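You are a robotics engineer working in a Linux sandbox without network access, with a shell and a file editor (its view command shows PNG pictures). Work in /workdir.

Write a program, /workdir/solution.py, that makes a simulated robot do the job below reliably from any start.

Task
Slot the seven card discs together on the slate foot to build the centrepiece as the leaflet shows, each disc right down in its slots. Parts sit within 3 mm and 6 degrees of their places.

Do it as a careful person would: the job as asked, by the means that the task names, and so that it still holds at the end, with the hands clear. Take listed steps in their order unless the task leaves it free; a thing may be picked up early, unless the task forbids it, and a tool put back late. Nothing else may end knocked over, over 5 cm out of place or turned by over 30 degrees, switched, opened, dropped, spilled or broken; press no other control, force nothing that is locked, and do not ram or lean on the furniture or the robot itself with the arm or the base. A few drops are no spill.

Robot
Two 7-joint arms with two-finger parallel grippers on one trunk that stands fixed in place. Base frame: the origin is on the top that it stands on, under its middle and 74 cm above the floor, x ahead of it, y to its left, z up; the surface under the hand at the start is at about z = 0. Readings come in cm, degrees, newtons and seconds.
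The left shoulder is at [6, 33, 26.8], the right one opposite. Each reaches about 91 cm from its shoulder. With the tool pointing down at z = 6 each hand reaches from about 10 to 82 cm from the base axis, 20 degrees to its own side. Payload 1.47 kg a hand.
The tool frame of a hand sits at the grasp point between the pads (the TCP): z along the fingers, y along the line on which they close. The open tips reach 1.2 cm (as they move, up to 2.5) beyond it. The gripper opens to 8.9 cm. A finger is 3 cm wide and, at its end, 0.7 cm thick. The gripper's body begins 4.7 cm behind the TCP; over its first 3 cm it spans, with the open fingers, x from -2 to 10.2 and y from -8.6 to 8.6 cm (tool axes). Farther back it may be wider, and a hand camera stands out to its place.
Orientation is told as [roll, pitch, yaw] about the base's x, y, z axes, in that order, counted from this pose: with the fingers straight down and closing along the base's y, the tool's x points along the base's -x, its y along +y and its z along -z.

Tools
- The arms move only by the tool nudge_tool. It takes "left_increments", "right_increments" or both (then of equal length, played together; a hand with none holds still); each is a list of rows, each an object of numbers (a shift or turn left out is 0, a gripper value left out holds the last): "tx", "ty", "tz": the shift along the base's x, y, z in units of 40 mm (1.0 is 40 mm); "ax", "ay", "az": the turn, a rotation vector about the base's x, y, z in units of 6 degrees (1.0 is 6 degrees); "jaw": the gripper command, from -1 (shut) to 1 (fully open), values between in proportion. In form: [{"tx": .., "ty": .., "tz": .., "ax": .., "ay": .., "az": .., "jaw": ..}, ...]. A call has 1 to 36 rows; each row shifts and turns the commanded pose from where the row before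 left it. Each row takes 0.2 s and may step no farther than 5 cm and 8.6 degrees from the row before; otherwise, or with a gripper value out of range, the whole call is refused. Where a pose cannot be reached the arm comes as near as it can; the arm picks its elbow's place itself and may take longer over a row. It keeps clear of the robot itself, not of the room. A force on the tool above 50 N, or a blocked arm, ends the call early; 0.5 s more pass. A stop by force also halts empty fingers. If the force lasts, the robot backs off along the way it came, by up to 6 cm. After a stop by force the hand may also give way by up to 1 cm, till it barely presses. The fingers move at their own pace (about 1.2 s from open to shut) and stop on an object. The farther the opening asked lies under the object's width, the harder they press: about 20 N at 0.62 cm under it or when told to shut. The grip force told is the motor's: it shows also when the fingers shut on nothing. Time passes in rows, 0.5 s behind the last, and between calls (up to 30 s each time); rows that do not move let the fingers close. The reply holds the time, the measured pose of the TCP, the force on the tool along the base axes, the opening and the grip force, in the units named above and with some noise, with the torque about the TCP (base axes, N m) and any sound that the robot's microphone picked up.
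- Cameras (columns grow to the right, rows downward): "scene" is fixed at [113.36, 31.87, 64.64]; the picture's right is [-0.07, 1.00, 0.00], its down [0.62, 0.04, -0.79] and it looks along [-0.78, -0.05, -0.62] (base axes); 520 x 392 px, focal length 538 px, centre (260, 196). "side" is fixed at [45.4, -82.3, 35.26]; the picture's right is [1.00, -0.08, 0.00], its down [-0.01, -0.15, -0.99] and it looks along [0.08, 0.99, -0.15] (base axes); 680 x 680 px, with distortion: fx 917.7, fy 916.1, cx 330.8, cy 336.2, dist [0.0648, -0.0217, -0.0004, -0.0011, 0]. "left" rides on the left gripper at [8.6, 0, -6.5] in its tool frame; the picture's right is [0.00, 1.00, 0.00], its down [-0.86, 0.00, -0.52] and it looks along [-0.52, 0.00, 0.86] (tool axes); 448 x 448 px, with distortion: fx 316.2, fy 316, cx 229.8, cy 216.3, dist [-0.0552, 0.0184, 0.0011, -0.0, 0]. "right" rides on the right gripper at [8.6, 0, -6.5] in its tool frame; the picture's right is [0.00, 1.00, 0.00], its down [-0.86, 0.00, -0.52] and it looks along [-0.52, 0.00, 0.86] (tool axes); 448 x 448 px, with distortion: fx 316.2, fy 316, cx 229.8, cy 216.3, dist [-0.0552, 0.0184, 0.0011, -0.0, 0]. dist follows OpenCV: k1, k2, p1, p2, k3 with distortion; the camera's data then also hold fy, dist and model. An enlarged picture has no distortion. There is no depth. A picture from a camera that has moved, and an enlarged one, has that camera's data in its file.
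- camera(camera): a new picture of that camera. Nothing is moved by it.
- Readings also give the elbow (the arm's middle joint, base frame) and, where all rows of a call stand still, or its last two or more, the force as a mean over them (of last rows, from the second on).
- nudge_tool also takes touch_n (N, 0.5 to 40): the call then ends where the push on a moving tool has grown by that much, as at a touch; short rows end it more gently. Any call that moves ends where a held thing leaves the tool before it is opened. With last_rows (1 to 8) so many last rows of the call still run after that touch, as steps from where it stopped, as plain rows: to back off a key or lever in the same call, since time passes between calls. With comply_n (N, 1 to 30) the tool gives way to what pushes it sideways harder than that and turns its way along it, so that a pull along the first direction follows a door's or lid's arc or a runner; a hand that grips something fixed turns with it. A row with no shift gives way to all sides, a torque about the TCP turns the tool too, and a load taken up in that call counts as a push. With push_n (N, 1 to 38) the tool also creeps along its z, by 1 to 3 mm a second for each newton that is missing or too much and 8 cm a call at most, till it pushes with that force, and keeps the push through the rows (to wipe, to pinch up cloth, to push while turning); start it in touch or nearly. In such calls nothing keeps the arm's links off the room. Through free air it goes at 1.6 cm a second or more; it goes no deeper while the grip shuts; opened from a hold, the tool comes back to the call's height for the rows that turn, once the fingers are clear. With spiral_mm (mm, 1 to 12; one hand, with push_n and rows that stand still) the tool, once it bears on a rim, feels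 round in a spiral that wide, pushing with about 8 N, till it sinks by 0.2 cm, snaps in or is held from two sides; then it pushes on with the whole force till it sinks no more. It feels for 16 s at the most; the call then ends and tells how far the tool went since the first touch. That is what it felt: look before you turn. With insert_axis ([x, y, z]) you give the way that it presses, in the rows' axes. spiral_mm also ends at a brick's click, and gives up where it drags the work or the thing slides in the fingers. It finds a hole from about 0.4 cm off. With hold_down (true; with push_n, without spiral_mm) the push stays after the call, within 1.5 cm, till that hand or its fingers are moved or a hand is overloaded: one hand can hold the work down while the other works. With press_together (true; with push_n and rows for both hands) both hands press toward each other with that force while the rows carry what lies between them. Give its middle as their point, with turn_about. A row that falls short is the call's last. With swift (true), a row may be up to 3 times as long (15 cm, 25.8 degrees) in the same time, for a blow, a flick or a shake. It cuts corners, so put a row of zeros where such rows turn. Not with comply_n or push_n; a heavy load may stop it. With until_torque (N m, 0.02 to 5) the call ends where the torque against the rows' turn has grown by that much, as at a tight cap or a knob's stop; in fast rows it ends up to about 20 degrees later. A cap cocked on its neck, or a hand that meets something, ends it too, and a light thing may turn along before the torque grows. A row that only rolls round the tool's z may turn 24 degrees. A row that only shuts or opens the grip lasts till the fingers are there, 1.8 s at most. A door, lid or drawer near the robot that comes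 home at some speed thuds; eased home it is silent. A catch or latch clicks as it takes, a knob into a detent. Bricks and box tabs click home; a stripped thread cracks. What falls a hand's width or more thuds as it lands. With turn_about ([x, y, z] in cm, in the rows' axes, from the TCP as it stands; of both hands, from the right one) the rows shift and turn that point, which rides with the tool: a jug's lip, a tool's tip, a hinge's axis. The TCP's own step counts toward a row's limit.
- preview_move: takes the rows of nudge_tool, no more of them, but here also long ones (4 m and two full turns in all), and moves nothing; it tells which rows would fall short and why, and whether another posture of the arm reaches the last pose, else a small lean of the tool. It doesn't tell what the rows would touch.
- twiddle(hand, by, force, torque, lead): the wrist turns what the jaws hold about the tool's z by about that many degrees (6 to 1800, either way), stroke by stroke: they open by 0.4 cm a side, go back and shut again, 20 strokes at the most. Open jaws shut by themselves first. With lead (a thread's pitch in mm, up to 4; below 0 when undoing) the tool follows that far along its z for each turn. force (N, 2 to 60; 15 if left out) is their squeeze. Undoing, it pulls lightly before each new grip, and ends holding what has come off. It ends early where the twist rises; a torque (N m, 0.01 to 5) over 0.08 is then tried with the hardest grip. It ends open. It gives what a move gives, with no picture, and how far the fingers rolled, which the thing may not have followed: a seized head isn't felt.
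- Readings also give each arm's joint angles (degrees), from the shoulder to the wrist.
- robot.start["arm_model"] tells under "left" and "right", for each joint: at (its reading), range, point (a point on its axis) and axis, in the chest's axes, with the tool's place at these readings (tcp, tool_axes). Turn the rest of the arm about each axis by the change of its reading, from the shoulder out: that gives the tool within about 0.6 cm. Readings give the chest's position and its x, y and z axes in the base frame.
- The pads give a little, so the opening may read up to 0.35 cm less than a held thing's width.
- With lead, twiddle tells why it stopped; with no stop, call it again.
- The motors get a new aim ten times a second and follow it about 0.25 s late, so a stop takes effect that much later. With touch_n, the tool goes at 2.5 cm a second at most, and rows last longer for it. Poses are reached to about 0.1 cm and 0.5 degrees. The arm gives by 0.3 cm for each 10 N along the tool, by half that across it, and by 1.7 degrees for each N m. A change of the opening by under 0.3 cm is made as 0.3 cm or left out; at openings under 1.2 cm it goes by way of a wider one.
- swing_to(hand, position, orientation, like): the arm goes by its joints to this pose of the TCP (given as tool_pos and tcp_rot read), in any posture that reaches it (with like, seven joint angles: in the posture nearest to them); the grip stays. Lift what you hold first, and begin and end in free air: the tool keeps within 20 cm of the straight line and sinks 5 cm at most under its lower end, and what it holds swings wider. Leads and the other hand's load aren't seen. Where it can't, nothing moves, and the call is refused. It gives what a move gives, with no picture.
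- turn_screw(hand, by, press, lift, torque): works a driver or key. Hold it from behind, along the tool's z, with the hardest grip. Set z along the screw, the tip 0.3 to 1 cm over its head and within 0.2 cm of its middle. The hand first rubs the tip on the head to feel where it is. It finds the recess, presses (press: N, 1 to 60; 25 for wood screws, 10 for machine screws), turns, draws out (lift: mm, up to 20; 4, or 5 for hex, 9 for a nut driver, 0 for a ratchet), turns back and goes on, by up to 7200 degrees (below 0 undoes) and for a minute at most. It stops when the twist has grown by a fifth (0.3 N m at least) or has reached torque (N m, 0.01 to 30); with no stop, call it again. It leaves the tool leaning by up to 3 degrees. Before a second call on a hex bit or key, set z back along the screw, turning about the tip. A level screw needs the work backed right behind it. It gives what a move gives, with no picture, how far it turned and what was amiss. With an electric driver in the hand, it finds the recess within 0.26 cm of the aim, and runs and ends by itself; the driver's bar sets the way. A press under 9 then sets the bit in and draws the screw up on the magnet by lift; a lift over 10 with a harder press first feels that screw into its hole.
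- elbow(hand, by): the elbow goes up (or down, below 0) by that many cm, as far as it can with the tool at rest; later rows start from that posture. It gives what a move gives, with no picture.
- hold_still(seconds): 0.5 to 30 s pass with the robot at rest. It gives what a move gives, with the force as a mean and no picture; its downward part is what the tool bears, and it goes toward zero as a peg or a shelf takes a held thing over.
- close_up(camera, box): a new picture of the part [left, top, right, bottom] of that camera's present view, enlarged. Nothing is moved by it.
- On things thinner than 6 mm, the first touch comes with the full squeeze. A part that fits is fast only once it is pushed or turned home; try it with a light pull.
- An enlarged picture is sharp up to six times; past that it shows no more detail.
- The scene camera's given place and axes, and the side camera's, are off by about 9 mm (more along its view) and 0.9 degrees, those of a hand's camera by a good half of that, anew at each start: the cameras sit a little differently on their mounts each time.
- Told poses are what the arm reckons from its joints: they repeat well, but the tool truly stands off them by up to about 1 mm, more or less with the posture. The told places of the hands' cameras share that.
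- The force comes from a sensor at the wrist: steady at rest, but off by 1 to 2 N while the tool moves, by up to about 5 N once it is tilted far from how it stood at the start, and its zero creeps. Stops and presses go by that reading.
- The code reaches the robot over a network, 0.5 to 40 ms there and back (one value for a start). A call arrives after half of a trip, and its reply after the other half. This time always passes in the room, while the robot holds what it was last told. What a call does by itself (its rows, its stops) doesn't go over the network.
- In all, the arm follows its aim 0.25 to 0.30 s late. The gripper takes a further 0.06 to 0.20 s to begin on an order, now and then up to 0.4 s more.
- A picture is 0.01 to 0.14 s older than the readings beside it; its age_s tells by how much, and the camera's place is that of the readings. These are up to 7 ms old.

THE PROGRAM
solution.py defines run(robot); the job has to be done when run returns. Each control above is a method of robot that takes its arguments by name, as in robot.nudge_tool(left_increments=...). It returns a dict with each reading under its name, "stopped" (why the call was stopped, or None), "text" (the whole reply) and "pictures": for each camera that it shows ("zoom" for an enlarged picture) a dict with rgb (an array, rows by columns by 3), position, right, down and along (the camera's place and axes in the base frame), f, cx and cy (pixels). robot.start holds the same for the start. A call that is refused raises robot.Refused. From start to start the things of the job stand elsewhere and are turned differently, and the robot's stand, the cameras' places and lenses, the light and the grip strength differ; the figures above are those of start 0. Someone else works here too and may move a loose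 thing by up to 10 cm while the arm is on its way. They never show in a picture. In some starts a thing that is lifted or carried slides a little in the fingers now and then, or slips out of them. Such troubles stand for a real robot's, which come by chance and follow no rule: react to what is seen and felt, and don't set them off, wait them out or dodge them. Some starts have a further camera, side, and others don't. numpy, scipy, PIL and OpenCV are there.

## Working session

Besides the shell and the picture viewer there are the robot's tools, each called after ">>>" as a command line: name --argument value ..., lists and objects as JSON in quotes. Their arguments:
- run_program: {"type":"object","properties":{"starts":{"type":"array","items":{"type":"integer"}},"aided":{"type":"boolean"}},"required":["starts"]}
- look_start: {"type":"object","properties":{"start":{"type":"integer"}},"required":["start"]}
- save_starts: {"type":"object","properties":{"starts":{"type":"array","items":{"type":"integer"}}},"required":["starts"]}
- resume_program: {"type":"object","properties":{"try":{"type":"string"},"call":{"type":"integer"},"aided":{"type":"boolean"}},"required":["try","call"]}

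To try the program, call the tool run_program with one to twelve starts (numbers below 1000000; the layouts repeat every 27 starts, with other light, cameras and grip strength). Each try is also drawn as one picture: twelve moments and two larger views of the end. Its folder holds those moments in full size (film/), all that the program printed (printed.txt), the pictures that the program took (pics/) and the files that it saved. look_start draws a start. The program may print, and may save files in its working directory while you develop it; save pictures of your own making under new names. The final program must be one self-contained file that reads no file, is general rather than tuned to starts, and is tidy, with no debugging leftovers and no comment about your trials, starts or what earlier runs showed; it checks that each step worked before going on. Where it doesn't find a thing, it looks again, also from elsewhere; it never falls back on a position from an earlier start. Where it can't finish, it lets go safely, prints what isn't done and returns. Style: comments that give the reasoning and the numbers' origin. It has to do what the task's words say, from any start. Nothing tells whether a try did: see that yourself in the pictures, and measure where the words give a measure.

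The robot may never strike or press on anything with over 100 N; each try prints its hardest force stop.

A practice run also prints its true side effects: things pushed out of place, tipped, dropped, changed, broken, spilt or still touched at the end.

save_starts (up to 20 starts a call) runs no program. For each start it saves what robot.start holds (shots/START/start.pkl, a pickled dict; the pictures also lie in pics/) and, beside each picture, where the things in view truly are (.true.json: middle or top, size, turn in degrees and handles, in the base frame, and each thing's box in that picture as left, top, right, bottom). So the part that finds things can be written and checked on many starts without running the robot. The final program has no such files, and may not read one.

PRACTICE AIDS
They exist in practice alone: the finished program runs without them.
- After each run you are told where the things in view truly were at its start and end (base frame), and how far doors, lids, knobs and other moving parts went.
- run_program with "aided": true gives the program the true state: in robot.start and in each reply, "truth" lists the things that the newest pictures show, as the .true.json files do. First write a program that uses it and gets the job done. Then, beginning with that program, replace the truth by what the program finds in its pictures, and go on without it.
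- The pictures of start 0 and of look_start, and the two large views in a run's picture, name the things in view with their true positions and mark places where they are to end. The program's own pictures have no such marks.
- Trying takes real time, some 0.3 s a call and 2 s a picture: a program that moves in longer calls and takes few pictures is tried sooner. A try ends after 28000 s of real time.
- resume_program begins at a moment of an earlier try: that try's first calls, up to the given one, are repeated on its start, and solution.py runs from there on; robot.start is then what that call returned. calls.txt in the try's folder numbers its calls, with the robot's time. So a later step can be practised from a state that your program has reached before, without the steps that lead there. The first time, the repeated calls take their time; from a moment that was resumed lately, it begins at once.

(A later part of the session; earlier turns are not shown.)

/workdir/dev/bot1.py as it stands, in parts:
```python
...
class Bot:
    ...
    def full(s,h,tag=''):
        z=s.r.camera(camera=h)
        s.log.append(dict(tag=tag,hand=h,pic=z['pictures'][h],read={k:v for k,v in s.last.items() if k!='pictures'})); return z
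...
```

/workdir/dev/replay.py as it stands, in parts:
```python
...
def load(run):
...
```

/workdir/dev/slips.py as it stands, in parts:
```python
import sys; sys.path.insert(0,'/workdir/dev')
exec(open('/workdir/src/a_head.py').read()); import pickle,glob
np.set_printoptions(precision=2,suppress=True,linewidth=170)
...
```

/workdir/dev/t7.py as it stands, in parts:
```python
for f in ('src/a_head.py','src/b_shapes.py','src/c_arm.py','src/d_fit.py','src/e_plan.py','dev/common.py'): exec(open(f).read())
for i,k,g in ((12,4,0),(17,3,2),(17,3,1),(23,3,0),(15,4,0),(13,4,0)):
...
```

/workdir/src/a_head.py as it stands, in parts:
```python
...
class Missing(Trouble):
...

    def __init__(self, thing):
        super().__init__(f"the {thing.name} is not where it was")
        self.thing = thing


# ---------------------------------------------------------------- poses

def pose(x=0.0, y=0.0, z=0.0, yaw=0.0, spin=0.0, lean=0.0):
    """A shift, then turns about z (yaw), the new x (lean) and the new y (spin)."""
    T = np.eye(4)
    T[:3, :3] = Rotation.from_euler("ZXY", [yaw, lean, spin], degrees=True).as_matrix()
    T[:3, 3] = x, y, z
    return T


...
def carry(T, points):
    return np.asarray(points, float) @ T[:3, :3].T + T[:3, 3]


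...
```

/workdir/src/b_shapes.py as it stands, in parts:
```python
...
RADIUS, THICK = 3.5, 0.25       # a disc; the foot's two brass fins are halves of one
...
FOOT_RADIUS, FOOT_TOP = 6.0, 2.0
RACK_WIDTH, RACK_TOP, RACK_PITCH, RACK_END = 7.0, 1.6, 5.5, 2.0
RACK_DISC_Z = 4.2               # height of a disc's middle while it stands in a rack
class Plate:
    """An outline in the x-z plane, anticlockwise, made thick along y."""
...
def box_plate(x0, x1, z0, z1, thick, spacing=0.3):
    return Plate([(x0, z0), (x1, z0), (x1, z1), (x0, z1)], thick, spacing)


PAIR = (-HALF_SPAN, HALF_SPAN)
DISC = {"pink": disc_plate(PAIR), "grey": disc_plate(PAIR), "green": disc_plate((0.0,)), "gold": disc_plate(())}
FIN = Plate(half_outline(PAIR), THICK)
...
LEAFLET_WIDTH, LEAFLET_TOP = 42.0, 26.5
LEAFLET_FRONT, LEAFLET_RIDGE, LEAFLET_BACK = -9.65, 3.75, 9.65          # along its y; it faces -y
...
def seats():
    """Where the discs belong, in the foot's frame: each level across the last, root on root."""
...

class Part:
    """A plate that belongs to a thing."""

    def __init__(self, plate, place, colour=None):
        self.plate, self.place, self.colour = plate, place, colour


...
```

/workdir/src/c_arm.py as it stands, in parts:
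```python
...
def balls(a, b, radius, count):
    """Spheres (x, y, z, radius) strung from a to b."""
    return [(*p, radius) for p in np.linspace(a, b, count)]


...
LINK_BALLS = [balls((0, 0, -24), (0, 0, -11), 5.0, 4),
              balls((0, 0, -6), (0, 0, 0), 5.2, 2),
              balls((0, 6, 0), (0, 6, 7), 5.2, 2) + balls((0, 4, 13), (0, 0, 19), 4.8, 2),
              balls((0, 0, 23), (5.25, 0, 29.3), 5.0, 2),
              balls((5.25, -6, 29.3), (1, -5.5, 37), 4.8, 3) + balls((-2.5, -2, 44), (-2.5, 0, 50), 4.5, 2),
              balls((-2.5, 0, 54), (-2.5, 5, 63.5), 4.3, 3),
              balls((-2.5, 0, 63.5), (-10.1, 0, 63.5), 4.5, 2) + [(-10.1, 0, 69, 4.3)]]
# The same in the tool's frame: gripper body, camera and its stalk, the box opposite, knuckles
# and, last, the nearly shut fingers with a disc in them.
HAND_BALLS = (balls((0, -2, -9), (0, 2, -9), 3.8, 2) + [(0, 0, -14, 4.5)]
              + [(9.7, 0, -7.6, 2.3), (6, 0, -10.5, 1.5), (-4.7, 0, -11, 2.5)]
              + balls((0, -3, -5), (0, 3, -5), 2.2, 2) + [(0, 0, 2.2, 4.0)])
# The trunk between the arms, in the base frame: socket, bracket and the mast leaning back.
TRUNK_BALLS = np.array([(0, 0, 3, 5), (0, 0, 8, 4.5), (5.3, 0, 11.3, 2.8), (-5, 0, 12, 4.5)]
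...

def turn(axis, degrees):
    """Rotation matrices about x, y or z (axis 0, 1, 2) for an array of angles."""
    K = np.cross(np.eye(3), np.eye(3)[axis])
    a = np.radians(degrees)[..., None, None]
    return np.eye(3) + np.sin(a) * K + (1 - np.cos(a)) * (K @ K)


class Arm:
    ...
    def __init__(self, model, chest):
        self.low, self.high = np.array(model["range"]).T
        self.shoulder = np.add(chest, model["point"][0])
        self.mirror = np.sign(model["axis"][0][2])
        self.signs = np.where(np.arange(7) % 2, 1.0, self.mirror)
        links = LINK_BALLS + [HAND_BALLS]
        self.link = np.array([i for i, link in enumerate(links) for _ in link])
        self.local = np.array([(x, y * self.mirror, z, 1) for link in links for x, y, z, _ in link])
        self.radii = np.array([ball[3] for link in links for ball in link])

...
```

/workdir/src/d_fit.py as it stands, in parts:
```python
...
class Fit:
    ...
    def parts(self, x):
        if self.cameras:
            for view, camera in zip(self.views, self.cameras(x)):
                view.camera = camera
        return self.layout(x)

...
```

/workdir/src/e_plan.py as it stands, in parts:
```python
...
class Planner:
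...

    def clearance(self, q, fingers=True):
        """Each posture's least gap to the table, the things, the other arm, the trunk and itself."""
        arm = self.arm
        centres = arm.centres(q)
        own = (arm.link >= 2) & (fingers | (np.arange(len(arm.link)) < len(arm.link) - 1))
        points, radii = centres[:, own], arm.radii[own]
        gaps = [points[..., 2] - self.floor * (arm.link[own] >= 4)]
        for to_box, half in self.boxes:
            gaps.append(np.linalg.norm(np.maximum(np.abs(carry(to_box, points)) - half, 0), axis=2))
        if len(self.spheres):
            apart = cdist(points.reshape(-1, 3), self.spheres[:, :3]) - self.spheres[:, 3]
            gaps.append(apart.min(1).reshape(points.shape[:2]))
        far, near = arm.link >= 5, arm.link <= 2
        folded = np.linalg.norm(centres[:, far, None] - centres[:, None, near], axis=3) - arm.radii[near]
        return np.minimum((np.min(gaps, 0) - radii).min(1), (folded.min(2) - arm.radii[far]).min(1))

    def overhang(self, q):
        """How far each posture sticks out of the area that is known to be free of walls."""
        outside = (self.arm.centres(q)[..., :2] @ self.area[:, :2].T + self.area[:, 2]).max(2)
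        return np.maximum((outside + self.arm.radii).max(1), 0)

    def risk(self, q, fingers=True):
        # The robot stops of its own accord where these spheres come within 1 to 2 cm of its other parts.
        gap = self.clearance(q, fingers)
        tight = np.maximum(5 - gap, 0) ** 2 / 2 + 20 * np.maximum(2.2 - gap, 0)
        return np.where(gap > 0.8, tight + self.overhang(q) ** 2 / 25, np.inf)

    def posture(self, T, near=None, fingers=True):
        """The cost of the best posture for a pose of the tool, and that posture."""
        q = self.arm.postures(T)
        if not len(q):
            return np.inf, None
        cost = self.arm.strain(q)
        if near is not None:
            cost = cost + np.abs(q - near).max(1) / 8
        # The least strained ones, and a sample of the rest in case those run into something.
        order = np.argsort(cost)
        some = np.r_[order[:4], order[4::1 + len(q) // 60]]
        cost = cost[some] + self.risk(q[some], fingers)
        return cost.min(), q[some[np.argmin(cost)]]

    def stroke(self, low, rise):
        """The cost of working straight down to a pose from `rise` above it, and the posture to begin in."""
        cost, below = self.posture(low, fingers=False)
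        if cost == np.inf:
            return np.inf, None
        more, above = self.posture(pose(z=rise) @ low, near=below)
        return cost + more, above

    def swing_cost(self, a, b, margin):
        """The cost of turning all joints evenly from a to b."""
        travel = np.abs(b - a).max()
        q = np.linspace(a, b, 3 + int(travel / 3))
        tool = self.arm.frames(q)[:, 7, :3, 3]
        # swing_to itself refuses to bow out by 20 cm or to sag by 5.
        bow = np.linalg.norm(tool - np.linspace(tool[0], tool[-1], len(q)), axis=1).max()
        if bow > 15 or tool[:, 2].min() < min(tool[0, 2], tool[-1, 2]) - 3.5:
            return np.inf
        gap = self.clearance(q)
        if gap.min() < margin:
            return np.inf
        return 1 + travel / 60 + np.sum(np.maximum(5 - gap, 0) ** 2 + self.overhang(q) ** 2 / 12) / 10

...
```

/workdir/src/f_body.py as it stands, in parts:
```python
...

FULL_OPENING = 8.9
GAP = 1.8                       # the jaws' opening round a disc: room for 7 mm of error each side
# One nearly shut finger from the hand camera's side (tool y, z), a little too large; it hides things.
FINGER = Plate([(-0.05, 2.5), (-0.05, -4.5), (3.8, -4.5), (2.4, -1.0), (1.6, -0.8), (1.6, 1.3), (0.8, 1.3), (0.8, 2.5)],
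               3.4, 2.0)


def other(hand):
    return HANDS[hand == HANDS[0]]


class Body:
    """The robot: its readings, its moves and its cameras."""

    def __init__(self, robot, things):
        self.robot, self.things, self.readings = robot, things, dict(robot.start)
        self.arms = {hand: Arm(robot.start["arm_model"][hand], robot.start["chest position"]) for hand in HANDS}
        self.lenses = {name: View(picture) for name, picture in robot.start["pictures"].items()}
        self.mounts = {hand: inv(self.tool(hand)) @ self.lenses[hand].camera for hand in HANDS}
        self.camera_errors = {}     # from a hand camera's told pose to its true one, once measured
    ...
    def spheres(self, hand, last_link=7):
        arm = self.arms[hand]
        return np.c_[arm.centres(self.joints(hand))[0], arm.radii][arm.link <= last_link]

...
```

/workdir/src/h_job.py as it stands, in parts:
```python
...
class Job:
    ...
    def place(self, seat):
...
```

```bash
cd /workdir; mkdir -p old; cp -r src old/src_v1; python3 - <<'E'
import re
def sub(f,a,b):
    s=open(f).read(); assert s.count(a)==1,(f,a,s.count(a)); open(f,'w').write(s.replace(a,b))
sub('src/a_head.py','''        self.thing = thing

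''','''        self.thing = thing


class Astray(Trouble):
    """A disc is neither in its rack, nor in the fingers, nor in its seat."""

    def __init__(self, disc, near, how):
        super().__init__(f"a {disc.colour} disc {how}")
        self.disc, self.near = disc, near

''')
s=open('src/b_shapes.py').read()
s=s[:s.index('class Part:')]+'''def symmetries(colour):
    """The turns that leave a disc as it was; pink and grey ones are slotted alike above and below."""
    flips = [pose(), pose(yaw=180)]
    return flips + [flip @ pose(spin=180) for flip in flips if colour in ("pink", "grey")]


# A solid is a pose with half sizes: three for a box, or radius and half thickness for a cylinder along y.
DISC_SOLID = (RADIUS, THICK / 2)


def distance(points, solids):
    """How far points lie from the nearest solid; below 0 inside one."""
    found = np.full(points.shape[:-1], np.inf)
    for T, half in solids:
        offsets = np.abs((points - T[:3, 3]) @ T[:3, :3])
        if len(half) == 2:
            offsets = np.stack([np.hypot(offsets[..., 0], offsets[..., 2]), offsets[..., 1]], axis=-1)
        beyond = offsets - half
        found = np.minimum(found, np.linalg.norm(np.maximum(beyond, 0), axis=-1) + np.minimum(beyond.max(-1), 0))
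    return found


def ring(radius, count, y=0.0):
    """Points on a circle about y."""
    a = np.arange(count) * 2 * math.pi / count
    return np.c_[radius * np.sin(a), np.full(count, y), radius * np.cos(a)]


def corners(solids):
    """Points that span the solids."""
    signs = np.array(list(itertools.product((-1, 1), repeat=3)))
    return np.vstack([carry(T, signs * half if len(half) == 3 else np.vstack([ring(half[0], 20, y) for y in (-half[1], half[1])]))
                      for T, half in solids])


class Part:
    """A plate that belongs to a thing."""

    def __init__(self, plate, place, colour=None):
        self.plate, self.place, self.colour = plate, place, colour


class Thing:
    """Something that stands on the table; T is its pose, or None while that is not known."""

    def __init__(self, name, parts, bodies=()):
        self.name, self.parts, self.T = name, parts, None
        self.bodies = bodies        # (place, half sizes, paint) of the solids that are no discs

    def laid_out(self, T=None, without=None):
        T = self.T if T is None else T
        return [(part.plate, T @ part.place) for part in self.parts if part is not without]

    def discs(self):
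        return [part for part in self.parts if part.colour]

    def painted_solids(self, T=None, without=None):
        own = [*self.bodies, *((disc.place, DISC_SOLID, disc.colour) for disc in self.discs() if disc is not without)]
        return [((self.T if T is None else T) @ place, half, paint) for place, half, paint in own]

    def solids(self, T=None, without=None):
        return [solid[:2] for solid in self.painted_solids(T, without)]


class Tower(Thing):
    """The foot and the discs that are on it so far."""

    def __init__(self):
        fins = [Part(FIN, pose(y=side, z=FOOT_TOP)) for side in PAIR]
        slate = pose(z=FOOT_TOP / 2, lean=90), (FOOT_RADIUS, FOOT_TOP / 2), "slate"
        super().__init__("foot", fins, [slate] + [(fin.place, DISC_SOLID, "brass") for fin in fins])

    def top(self):
        return self.parts[-1].place[2, 3] + RADIUS

    def free_seats(self):
        """The empty seats of the lowest level that has any."""
        empty = [seat for seat in seats() if all(np.linalg.norm((seat - part.place)[:3, 3]) > 1 for part in self.parts)]
        return [seat for seat in empty if seat[2, 3] < empty[0][2, 3] + 1]

    def bearers(self, seat):
        """The two parts that a seat rests on."""
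        return [part for part in self.parts if part.place[2, 3] < seat[2, 3] - 1][-2:]


class Rack(Thing):
    """A board with a row of grooves, along its y, for the discs."""

    def __init__(self, count):
        self.length = RACK_PITCH * (count - 1) + 2 * RACK_END
        board = Part(box_plate(-RACK_WIDTH / 2, RACK_WIDTH / 2, 0, RACK_TOP, self.length), pose())
        # Until their colours are known the discs are taken as plain ones.
        discs = [Part(DISC["gold"], pose(y=RACK_PITCH * (i - (count - 1) / 2), z=RACK_DISC_Z), "gold") for i in range(count)]
        super().__init__(f"rack for {count}", [board] + discs,
                         [(pose(z=RACK_TOP / 2), (RACK_WIDTH / 2, self.length / 2, RACK_TOP / 2), "wood")])


class Leaflet(Thing):
    """A card folded like a tent."""

    def __init__(self):
        side = [(LEAFLET_FRONT, 0), (LEAFLET_BACK, 0), (LEAFLET_RIDGE, LEAFLET_TOP)]
        # Two panels, each taken 2 cm thicker and larger than it is, as its place is only known roughly.
        panels = [(pose(y=(foot + LEAFLET_RIDGE) / 2, z=LEAFLET_TOP / 2,
                        lean=math.degrees(math.atan2(foot - LEAFLET_RIDGE, LEAFLET_TOP))),
                   (LEAFLET_WIDTH / 2 + 1, 1, math.hypot(foot - LEAFLET_RIDGE, LEAFLET_TOP) / 2 + 1), "paper")
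                  for foot in (LEAFLET_FRONT, LEAFLET_BACK)]
        super().__init__("leaflet", [Part(Plate(side, LEAFLET_WIDTH, 1.0), pose(yaw=90))], panels)


class Stray(Thing):
    """A disc that has got loose; it may lie, lean or stand anyhow."""

    def __init__(self, disc, near):
        super().__init__(f"loose {disc.colour} disc", [Part(disc.plate, pose(), disc.colour)])
        self.near = near            # where it was last known to be
'''
open('src/b_shapes.py','w').write(s)

sub('src/c_arm.py','''# The same in the tool's frame: gripper body, camera and its stalk, the box opposite, knuckles
# and, last, the nearly shut fingers with a disc in them.
HAND_BALLS = (balls((0, -2, -9), (0, 2, -9), 3.8, 2) + [(0, 0, -14, 4.5)]
              + [(9.7, 0, -7.6, 2.3), (6, 0, -10.5, 1.5), (-4.7, 0, -11, 2.5)]
              + balls((0, -3, -5), (0, 3, -5), 2.2, 2) + [(0, 0, 2.2, 4.0)])
''','''# The same in the tool's frame: gripper body, camera and its stalk, and the box opposite.
PALM_BALLS = (balls((0, -2, -9), (0, 2, -9), 3.8, 2) + [(0, 0, -14, 4.5)]
              + [(9.7, 0, -7.6, 2.3), (6, 0, -10.5, 1.5), (-4.7, 0, -11, 2.5)])
''')
sub('src/c_arm.py','''def turn(axis, degrees):''','''FULL_OPENING = 8.9


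def tip_reach(opening):
    """How far the fingertips lie beyond the TCP: on their 5.5 cm links they go from 1.2 (open) to 2.5."""
    return 1.2 + math.sqrt(5.5 ** 2 - (3.55 - (FULL_OPENING - opening) / 2) ** 2) - 4.2


def hand_balls(opening):
    """Spheres that cover a hand closely, for work between the discs: tips, pads, finger roots, links and palm."""
    tip, pad = tip_reach(opening), opening / 2
    finger = [(x, pad + radius, tip - back, radius)
              for radius, backs, count in ((0.4, (0.4, 1.0), 5), (0.85, (1.9, 2.8), 3), (1.4, (4.4,), 2))
              for back in backs for x in np.linspace(-1, 1, count) * max(1.55 - radius, 0.5)]
    finger += balls((0, pad + 2.4, tip - 6.1), (0, 3.5, -9), 2.0, 3)[:2]
    return np.array(finger + [(x, -y, z, radius) for x, y, z, radius in finger] + PALM_BALLS)


def turn(axis, degrees):''')
sub('src/c_arm.py','''        links = LINK_BALLS + [HAND_BALLS]
        self.link = np.array([i for i, link in enumerate(links) for _ in link])
''','''        self.cover(FULL_OPENING)

    def cover(self, opening):
        """Lay out the spheres for this opening; the last one holds the fingers and a disc in them."""
        knuckle = opening / 2 + 2.6
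        links = LINK_BALLS + [PALM_BALLS + balls((0, -knuckle, -4.7), (0, knuckle, -4.7), 2.2, 2) + [(0, 0, 2.2, 4.0)]]
        self.link = np.array([i for i, link in enumerate(links) for _ in link])
''')

s=open('src/e_plan.py').read()
a=s.index('    def __init__'); b=s.index('    def overhang')
s=s[:a]+'''    def __init__(self, arm, solids, spheres, area, floor, comfort):
        self.arm, self.solids, self.spheres, self.area, self.floor = arm, solids, spheres, area, floor
        self.comfort = comfort      # a swing that passes closer than this to anything costs more
        self.top = corners(solids)[:, 2].max() if solids else 0.0

    def clearance(self, q, at_work=False):
        """Each posture's least gap to the table, the things, the other arm, the trunk and itself.

        A hand at work is left to a closer check against the table and the things.
        """
        arm = self.arm
        centres = arm.centres(q)
        own = (arm.link >= 2) & ~(at_work & (np.arange(len(arm.link)) == len(arm.link) - 1))
        points, radii = centres[:, own], arm.radii[own]
        gaps = points[..., 2] - self.floor * (arm.link[own] >= 4)
        low = points[..., 2] - radii < self.top + 6
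        gaps[low] = np.minimum(gaps[low], distance(points[low], self.solids))
        gaps[:, at_work & (arm.link[own] == 7)] = np.inf
        apart = cdist(points.reshape(-1, 3), self.spheres[:, :3]) - self.spheres[:, 3]
        gaps = np.minimum(gaps, apart.min(1).reshape(gaps.shape))
        far, near = arm.link >= 5, arm.link <= 2
        folded = np.linalg.norm(centres[:, far, None] - centres[:, None, near], axis=3) - arm.radii[near]
        return np.minimum((gaps - radii).min(1), (folded.min(2) - arm.radii[far]).min(1))

'''+s[b:]
s=s.replace('fingers=True','at_work=False').replace('q, fingers)','q, at_work)').replace('q[some], fingers)','q[some], at_work)')
a=s.index('    def stroke'); b=s.index('    def swing_cost')
s=s[:a]+'''    def stroke(self, work, far):
        """The cost of going straight from the pose `far` to the pose `work`, and the postures at both."""
        cost, at_work = self.posture(work, at_work=True)
        more, at_far = self.posture(far, near=at_work) if cost < np.inf else (np.inf, None)
        return cost + more, at_work, at_far

'''+s[b:]
s=s.replace('np.sum(np.maximum(5 - gap, 0) ** 2 + self','np.sum(np.maximum(self.comfort - gap, 0) ** 2 + self')
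open('src/e_plan.py','w').write(s)
E
grep -n fingers src/e_plan.py; python3 - <<'E'
import pickle
for r in ('010_start3','010_start7'):
    st,L=pickle.load(open(f'/workdir/runs/{r}/log.pkl','rb'))
    for i,(n,k,x) in enumerate(L):
        if not isinstance(x,str) and 'left the tool' in str(x.get('stopped')):
            for j in range(i-2,i+2): print(r,j,L[j][0],L[j][2].get('time'),L[j][2].get('left_tool_pos'),L[j][2].get('left_gripper_width'),L[j][2].get('left_grip_force'),L[j][2].get('stopped'))
            print([l for l in x['text'].split('\n') if 'sound' in l or 'thud' in l], [k for k in x if 'sound' in k or 'heard' in k])
E
```

```text
010_start3 229 nudge_tool 320.9 [19.97, 14.2, 17.91] 0.24 20.3 None
010_start3 230 swing_to 323.2 [27.45, 4.19, 25.91] 0.24 20.7 None
010_start3 231 swing_to 325.7 [43.39, 16.99, 29.99] 0.0 19.9 stopped (left hand): the held thing left the tool; the commanded pose is now the measured one
010_start3 232 swing_to 327.7 [45.68, 20.47, 30.75] 0.0 19.7 None
['heard: thud'] ['heard']
010_start7 86 nudge_tool 124.5 [23.15, 15.52, 6.8] 0.23 24.6 None
010_start7 87 nudge_tool 125.9 [23.2, 15.48, 8.83] 0.23 24.2 None
010_start7 88 nudge_tool 127.1 [23.11, 15.53, 16.84] 0.0 22.7 stopped in row 4 (left hand): the held thing left the tool; the commanded pose is now the measured one
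010_start7 89 swing_to 128.7 [31.27, 7.2, 24.88] 0.0 22.7 None
[] []
```

```bash
cd /workdir; ls -la src dev old/src_v1; wc -l src/*.py; cat src/a_head.py src/b_shapes.py
```

```text
dev:
total 29552
drwxr-xr-x  2 agent agent     4096 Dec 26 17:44 .
drwxr-xr-x 10 agent agent     4096 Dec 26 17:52 ..
-rw-r--r--  1 agent agent      640 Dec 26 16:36 aid.py
-rw-r--r--  1 agent agent     2616 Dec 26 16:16 bot1.py
-rw-r--r--  1 agent agent     1272 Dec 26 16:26 common.py
-rw-r--r--  1 agent agent     1083 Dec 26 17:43 ds1.py
-rw-r--r--  1 agent agent 30132799 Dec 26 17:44 held.pkl
-rw-r--r--  1 agent agent     1643 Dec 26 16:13 k0.py
-rw-r--r--  1 agent agent     2411 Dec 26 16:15 kin.py
-rw-r--r--  1 agent agent      382 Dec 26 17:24 lay.py
-rw-r--r--  1 agent agent     2296 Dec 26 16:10 lib0.py
-rw-r--r--  1 agent agent      633 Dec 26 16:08 ls.py
-rw-r--r--  1 agent agent       84 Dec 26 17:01 mk.sh
-rw-r--r--  1 agent agent      618 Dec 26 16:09 mont.py
-rw-r--r--  1 agent agent     1110 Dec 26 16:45 replay.py
-rw-r--r--  1 agent agent      252 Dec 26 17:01 rp.py
-rw-r--r--  1 agent agent     1054 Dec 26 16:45 slips.py
-rw-r--r--  1 agent agent      810 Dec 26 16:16 t1.py
-rw-r--r--  1 agent agent     1746 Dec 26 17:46 t10.py
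-rw-r--r--  1 agent agent     2636 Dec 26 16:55 t11.py
-rw-r--r--  1 agent agent     1622 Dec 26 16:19 t2.py
-rw-r--r--  1 agent agent     2498 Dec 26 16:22 t3.py
-rw-r--r--  1 agent agent     3652 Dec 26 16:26 t4.py
-rw-r--r--  1 agent agent      891 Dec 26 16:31 t5.py
-rw-r--r--  1 agent agent     1416 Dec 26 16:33 t6.py
-rw-r--r--  1 agent agent     1109 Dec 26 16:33 t7.py
-rw-r--r--  1 agent agent      522 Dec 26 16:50 t8.py
-rw-r--r--  1 agent agent     1494 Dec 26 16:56 t9.py
-rw-r--r--  1 agent agent     2297 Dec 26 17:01 tail.py
-rw-r--r--  1 agent agent     1142 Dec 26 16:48 x1.py
-rw-r--r--  1 agent agent     3321 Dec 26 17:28 x2.py
-rw-r--r--  1 agent agent     3777 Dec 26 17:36 x3.py

old/src_v1:
total 100
drwxr-xr-x 2 agent agent  4096 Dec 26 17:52 .
drwxr-xr-x 3 agent agent  4096 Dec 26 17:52 ..
-rw-r--r-- 1 agent agent  2059 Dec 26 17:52 a_head.py
-rw-r--r-- 1 agent agent  8294 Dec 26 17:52 b_shapes.py
-rw-r--r-- 1 agent agent  5755 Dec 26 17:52 c_arm.py
-rw-r--r-- 1 agent agent  9861 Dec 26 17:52 d_fit.py
-rw-r--r-- 1 agent agent  6021 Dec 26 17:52 e_plan.py
-rw-r--r-- 1 agent agent  9717 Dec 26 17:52 f_body.py
-rw-r--r-- 1 agent agent  8613 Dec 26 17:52 g_find.py
-rw-r--r-- 1 agent agent 21941 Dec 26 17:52 h_job.py

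src:
total 100
drwxr-xr-x  2 agent agent  4096 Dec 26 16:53 .
drwxr-xr-x 10 agent agent  4096 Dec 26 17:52 ..
-rw-r--r--  1 agent agent  2302 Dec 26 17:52 a_head.py
-rw-r--r--  1 agent agent 10705 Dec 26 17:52 b_shapes.py
-rw-r--r--  1 agent agent  6747 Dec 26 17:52 c_arm.py
-rw-r--r--  1 agent agent  9861 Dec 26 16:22 d_fit.py
-rw-r--r--  1 agent agent  6233 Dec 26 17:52 e_plan.py
-rw-r--r--  1 agent agent  9717 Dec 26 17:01 f_body.py
-rw-r--r--  1 agent agent  8613 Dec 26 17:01 g_find.py
-rw-r--r--  1 agent agent 21941 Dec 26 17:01 h_job.py
   89 src/a_head.py
  237 src/b_shapes.py
  125 src/c_arm.py
  171 src/d_fit.py
  114 src/e_plan.py
  186 src/f_body.py
  149 src/g_find.py
  413 src/h_job.py
 1484 total
"""Build the slotted-disc centrepiece on its slate foot.

Lengths are in cm, angles in degrees, poses are 4x4 matrices in the robot's base frame.
"""
import heapq
import itertools
import math

import cv2
import numpy as np
from scipy import ndimage
from scipy.optimize import least_squares, linear_sum_assignment
from scipy.spatial import ConvexHull
from scipy.spatial.distance import cdist
from scipy.spatial.transform import Rotation

HANDS = ("left", "right")
RANDOM = np.random.default_rng(0)


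class Trouble(Exception):
    """A step that did not work out."""


class NoWay(Trouble):
    """An arm cannot get to where it is wanted."""


class Missing(Trouble):
    """A thing is not where it was last seen."""

    def __init__(self, thing):
        super().__init__(f"the {thing.name} is not where it was")
        self.thing = thing


class Astray(Trouble):
    """A disc is neither in its rack, nor in the fingers, nor in its seat."""

    def __init__(self, disc, near, how):
        super().__init__(f"a {disc.colour} disc {how}")
        self.disc, self.near = disc, near


# ---------------------------------------------------------------- poses

def pose(x=0.0, y=0.0, z=0.0, yaw=0.0, spin=0.0, lean=0.0):
    """A shift, then turns about z (yaw), the new x (lean) and the new y (spin)."""
    T = np.eye(4)
    T[:3, :3] = Rotation.from_euler("ZXY", [yaw, lean, spin], degrees=True).as_matrix()
    T[:3, 3] = x, y, z
    return T


def angles(T):
    """The yaw, spin and lean of a pose."""
    yaw, lean, spin = Rotation.from_matrix(T[:3, :3]).as_euler("ZXY", degrees=True)
    return yaw, spin, lean


def twist(v):
    """The pose for a shift v[:3] and a rotation vector v[3:]."""
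    T = np.eye(4)
    T[:3, :3] = cv2.Rodrigues(np.radians(np.asarray(v[3:], float)))[0]
    T[:3, 3] = v[:3]
    return T


def rotvec(R):
    return Rotation.from_matrix(R[:3, :3]).as_rotvec(degrees=True)


def inv(T):
    return np.linalg.inv(T)


def carry(T, points):
    return np.asarray(points, float) @ T[:3, :3].T + T[:3, 3]


def unit(v):
    return v / np.maximum(np.linalg.norm(v, axis=-1, keepdims=True), 1e-12)


def wrap(angle, period=360.0):
    return (angle + period / 2) % period - period / 2


DOWN = np.diag([-1.0, 1.0, -1.0, 1.0])      # the tool's axes at roll = pitch = yaw = 0


# ---------------------------------------------------------------- the parts' shapes

# Sizes of the kit, measured in enlarged pictures.
RADIUS, THICK = 3.5, 0.25       # a disc; the foot's two brass fins are halves of one
HALF_SPAN = 2.0                 # a slot's distance from the disc's upright middle line
SLOT_HALF, SLOT_DEPTH = 0.15, 1.07
FLARE_HALF, FLARE_DEPTH = 0.30, 0.33
FOOT_RADIUS, FOOT_TOP = 6.0, 2.0
RACK_WIDTH, RACK_TOP, RACK_PITCH, RACK_END = 7.0, 1.6, 5.5, 2.0
RACK_DISC_Z = 4.2               # height of a disc's middle while it stands in a rack


class Plate:
    """An outline in the x-z plane, anticlockwise, made thick along y."""

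    def __init__(self, outline, thick, spacing=0.12):
        self.half = thick / 2
        a = np.array(outline, float)
        step = np.roll(a, -1, 0) - a
        ahead = np.insert(unit(step), 1, 0, axis=1)
        across = np.array([0.0, 1.0, 0.0])
        outward = np.cross(across, ahead)
        edges = []              # point, direction, the two faces that meet there, whether they form a corner
        for i, (x, z) in enumerate(a):
            count = max(1, round(math.hypot(*step[i]) / spacing))
            for s, side in itertools.product((np.arange(count) + 0.5) / count, (-1, 1)):
                point = x + s * step[i, 0], side * self.half, z + s * step[i, 1]
                edges.append((point, ahead[i], side * across, outward[i], True))
            count = max(2, round(thick / spacing))
            for s in (np.arange(count) + 1.0) / (count + 1) - 0.5:
                edges.append(((x, s * thick, z), across, outward[i - 1], outward[i], outward[i - 1] @ outward[i] < 0.9))
        self.points, self.directions, self.face_a, self.face_b, self.sharp = (np.array(e) for e in zip(*edges))
        self.low, self.high = np.insert(a.min(0), 1, -self.half), np.insert(a.max(0), 1, self.half)
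        self.cell = np.ptp(a, axis=0).max() / 700
        self.solid = np.zeros((702, 702), np.uint8)
        cv2.fillPoly(self.solid, [np.rint((a - a.min(0)) / self.cell).astype(np.int32)], 1)
        self.solid = cv2.erode(self.solid, np.ones((3, 3)))

    def hides(self, eye, points):
        """Which points lie behind this plate as seen from the eye (all in the plate's frame)."""
        ray = points - eye
        ray[np.abs(ray) < 1e-9] = 1e-9
        ends = (self.low + 0.005 - eye) / ray, (self.high - 0.005 - eye) / ray
        enter = np.maximum(np.minimum(*ends).max(1), 0)
        leave = np.minimum(np.maximum(*ends).min(1), 1 - 0.03 / np.linalg.norm(ray, axis=1))
        hidden = enter < leave
        t = np.linspace(enter[hidden], leave[hidden], 9)
        at = np.rint((eye + t[..., None] * ray[hidden] - self.low) / self.cell).astype(int)
        hidden[hidden] = self.solid[at[..., 2], at[..., 0]].any(0)
        return hidden

    def showing(self, eye):
        """Which edge points lie on an outline or on a corner that faces the eye."""
        a, b = (np.sum((eye - self.points) * face, 1) > 0 for face in (self.face_a, self.face_b))
        return (a != b) | (a & self.sharp)


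def rim(x):
    """Height of a disc's rim above its middle at x."""
    return math.sqrt(RADIUS ** 2 - x * x)


def half_outline(slots):
    """The upper half of a disc, from right to left, with a flared slot at each x in slots."""
    def arc(x0, x1):
        a0, a1 = math.acos(x0 / RADIUS), math.acos(x1 / RADIUS)
        return [(RADIUS * math.cos(a), RADIUS * math.sin(a)) for a in np.linspace(a0, a1, 2 + int((a1 - a0) / 0.04))]

    points, start = [], RADIUS
    for x in sorted(slots, reverse=True):
        neck = rim(x) - FLARE_DEPTH
        walls = []
        for side in (1, -1):
            wall = [(x + side * SLOT_HALF, rim(x) - SLOT_DEPTH), (x + side * SLOT_HALF, neck)]
            # The flare widens until it meets the rim, or else goes on straight up to it.
            flare = np.linspace(wall[1], (x + side * FLARE_HALF, rim(x)), 60)
            end_x, end_z = flare[np.hypot(*flare.T) < RADIUS][-1]
            if rim(end_x) - end_z > 0.02:
                wall.append((end_x, end_z))
            walls.append(wall + [(end_x, rim(end_x))])
        points += arc(start, walls[0][-1][0])[:-1] + walls[0][::-1] + walls[1][:-1]
        start = walls[1][-1][0]
    return points + arc(start, -RADIUS)


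def disc_plate(top_slots):
    lower = [(-x, -z) for x, z in half_outline((-HALF_SPAN, HALF_SPAN))]
    return Plate(half_outline(top_slots)[:-1] + lower[:-1], THICK)


def box_plate(x0, x1, z0, z1, thick, spacing=0.3):
    return Plate([(x0, z0), (x1, z0), (x1, z1), (x0, z1)], thick, spacing)


PAIR = (-HALF_SPAN, HALF_SPAN)
DISC = {"pink": disc_plate(PAIR), "grey": disc_plate(PAIR), "green": disc_plate((0.0,)), "gold": disc_plate(())}
FIN = Plate(half_outline(PAIR), THICK)
SLATE = Plate([(FOOT_RADIUS * math.cos(a), FOOT_RADIUS * math.sin(a)) for a in np.arange(60) * math.pi / 30],
              FOOT_TOP, 0.6)

LEVELS = ("pink", "pink", "grey", "grey", "green", "green", "gold")      # the leaflet's order
LEAFLET_WIDTH, LEAFLET_TOP = 42.0, 26.5
LEAFLET_FRONT, LEAFLET_RIDGE, LEAFLET_BACK = -9.65, 3.75, 9.65          # along its y; it faces -y


def root(x):
    """How far from a disc's middle the slot at x ends."""
    return rim(x) - SLOT_DEPTH


def seats():
    """Where the discs belong, in the foot's frame: each level across the last, root on root."""
    found, z = [], FOOT_TOP
    for level in range(3):
        z += 2 * root(HALF_SPAN)
        found += [pose(z=z, yaw=90 * (level + 1)) @ pose(y=side) for side in PAIR]
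    return found + [pose(z=z + root(0) + root(HALF_SPAN))]


def symmetries(colour):
    """The turns that leave a disc as it was; pink and grey ones are slotted alike above and below."""
    flips = [pose(), pose(yaw=180)]
    return flips + [flip @ pose(spin=180) for flip in flips if colour in ("pink", "grey")]


# A solid is a pose with half sizes: three for a box, or radius and half thickness for a cylinder along y.
DISC_SOLID = (RADIUS, THICK / 2)


def distance(points, solids):
    """How far points lie from the nearest solid; below 0 inside one."""
    found = np.full(points.shape[:-1], np.inf)
    for T, half in solids:
        offsets = np.abs((points - T[:3, 3]) @ T[:3, :3])
        if len(half) == 2:
            offsets = np.stack([np.hypot(offsets[..., 0], offsets[..., 2]), offsets[..., 1]], axis=-1)
        beyond = offsets - half
        found = np.minimum(found, np.linalg.norm(np.maximum(beyond, 0), axis=-1) + np.minimum(beyond.max(-1), 0))
    return found


def ring(radius, count, y=0.0):
    """Points on a circle about y."""
    a = np.arange(count) * 2 * math.pi / count
    return np.c_[radius * np.sin(a), np.full(count, y), radius * np.cos(a)]


def corners(solids):
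    """Points that span the solids."""
    signs = np.array(list(itertools.product((-1, 1), repeat=3)))
    return np.vstack([carry(T, signs * half if len(half) == 3 else np.vstack([ring(half[0], 20, y) for y in (-half[1], half[1])]))
                      for T, half in solids])


class Part:
    """A plate that belongs to a thing."""

    def __init__(self, plate, place, colour=None):
        self.plate, self.place, self.colour = plate, place, colour


class Thing:
    """Something that stands on the table; T is its pose, or None while that is not known."""

    def __init__(self, name, parts, bodies=()):
        self.name, self.parts, self.T = name, parts, None
        self.bodies = bodies        # (place, half sizes, paint) of the solids that are no discs

    def laid_out(self, T=None, without=None):
        T = self.T if T is None else T
        return [(part.plate, T @ part.place) for part in self.parts if part is not without]

    def discs(self):
        return [part for part in self.parts if part.colour]

    def painted_solids(self, T=None, without=None):
        own = [*self.bodies, *((disc.place, DISC_SOLID, disc.colour) for disc in self.discs() if disc is not without)]
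        return [((self.T if T is None else T) @ place, half, paint) for place, half, paint in own]

    def solids(self, T=None, without=None):
        return [solid[:2] for solid in self.painted_solids(T, without)]


class Tower(Thing):
    """The foot and the discs that are on it so far."""

    def __init__(self):
        fins = [Part(FIN, pose(y=side, z=FOOT_TOP)) for side in PAIR]
        slate = pose(z=FOOT_TOP / 2, lean=90), (FOOT_RADIUS, FOOT_TOP / 2), "slate"
        super().__init__("foot", fins, [slate] + [(fin.place, DISC_SOLID, "brass") for fin in fins])

    def top(self):
        return self.parts[-1].place[2, 3] + RADIUS

    def free_seats(self):
        """The empty seats of the lowest level that has any."""
        empty = [seat for seat in seats() if all(np.linalg.norm((seat - part.place)[:3, 3]) > 1 for part in self.parts)]
        return [seat for seat in empty if seat[2, 3] < empty[0][2, 3] + 1]

    def bearers(self, seat):
        """The two parts that a seat rests on."""
        return [part for part in self.parts if part.place[2, 3] < seat[2, 3] - 1][-2:]


class Rack(Thing):
    """A board with a row of grooves, along its y, for the discs."""

    def __init__(self, count):
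        self.length = RACK_PITCH * (count - 1) + 2 * RACK_END
        board = Part(box_plate(-RACK_WIDTH / 2, RACK_WIDTH / 2, 0, RACK_TOP, self.length), pose())
        # Until their colours are known the discs are taken as plain ones.
        discs = [Part(DISC["gold"], pose(y=RACK_PITCH * (i - (count - 1) / 2), z=RACK_DISC_Z), "gold") for i in range(count)]
        super().__init__(f"rack for {count}", [board] + discs,
                         [(pose(z=RACK_TOP / 2), (RACK_WIDTH / 2, self.length / 2, RACK_TOP / 2), "wood")])


class Leaflet(Thing):
    """A card folded like a tent."""

    def __init__(self):
        side = [(LEAFLET_FRONT, 0), (LEAFLET_BACK, 0), (LEAFLET_RIDGE, LEAFLET_TOP)]
        # Two panels, each taken 2 cm thicker and larger than it is, as its place is only known roughly.
        panels = [(pose(y=(foot + LEAFLET_RIDGE) / 2, z=LEAFLET_TOP / 2,
                        lean=math.degrees(math.atan2(foot - LEAFLET_RIDGE, LEAFLET_TOP))),
                   (LEAFLET_WIDTH / 2 + 1, 1, math.hypot(foot - LEAFLET_RIDGE, LEAFLET_TOP) / 2 + 1), "paper")
                  for foot in (LEAFLET_FRONT, LEAFLET_BACK)]
        super().__init__("leaflet", [Part(Plate(side, LEAFLET_WIDTH, 1.0), pose(yaw=90))], panels)


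class Stray(Thing):
    """A disc that has got loose; it may lie, lean or stand anyhow."""

    def __init__(self, disc, near):
        super().__init__(f"loose {disc.colour} disc", [Part(disc.plate, pose(), disc.colour)])
        self.near = near            # where it was last known to be
```

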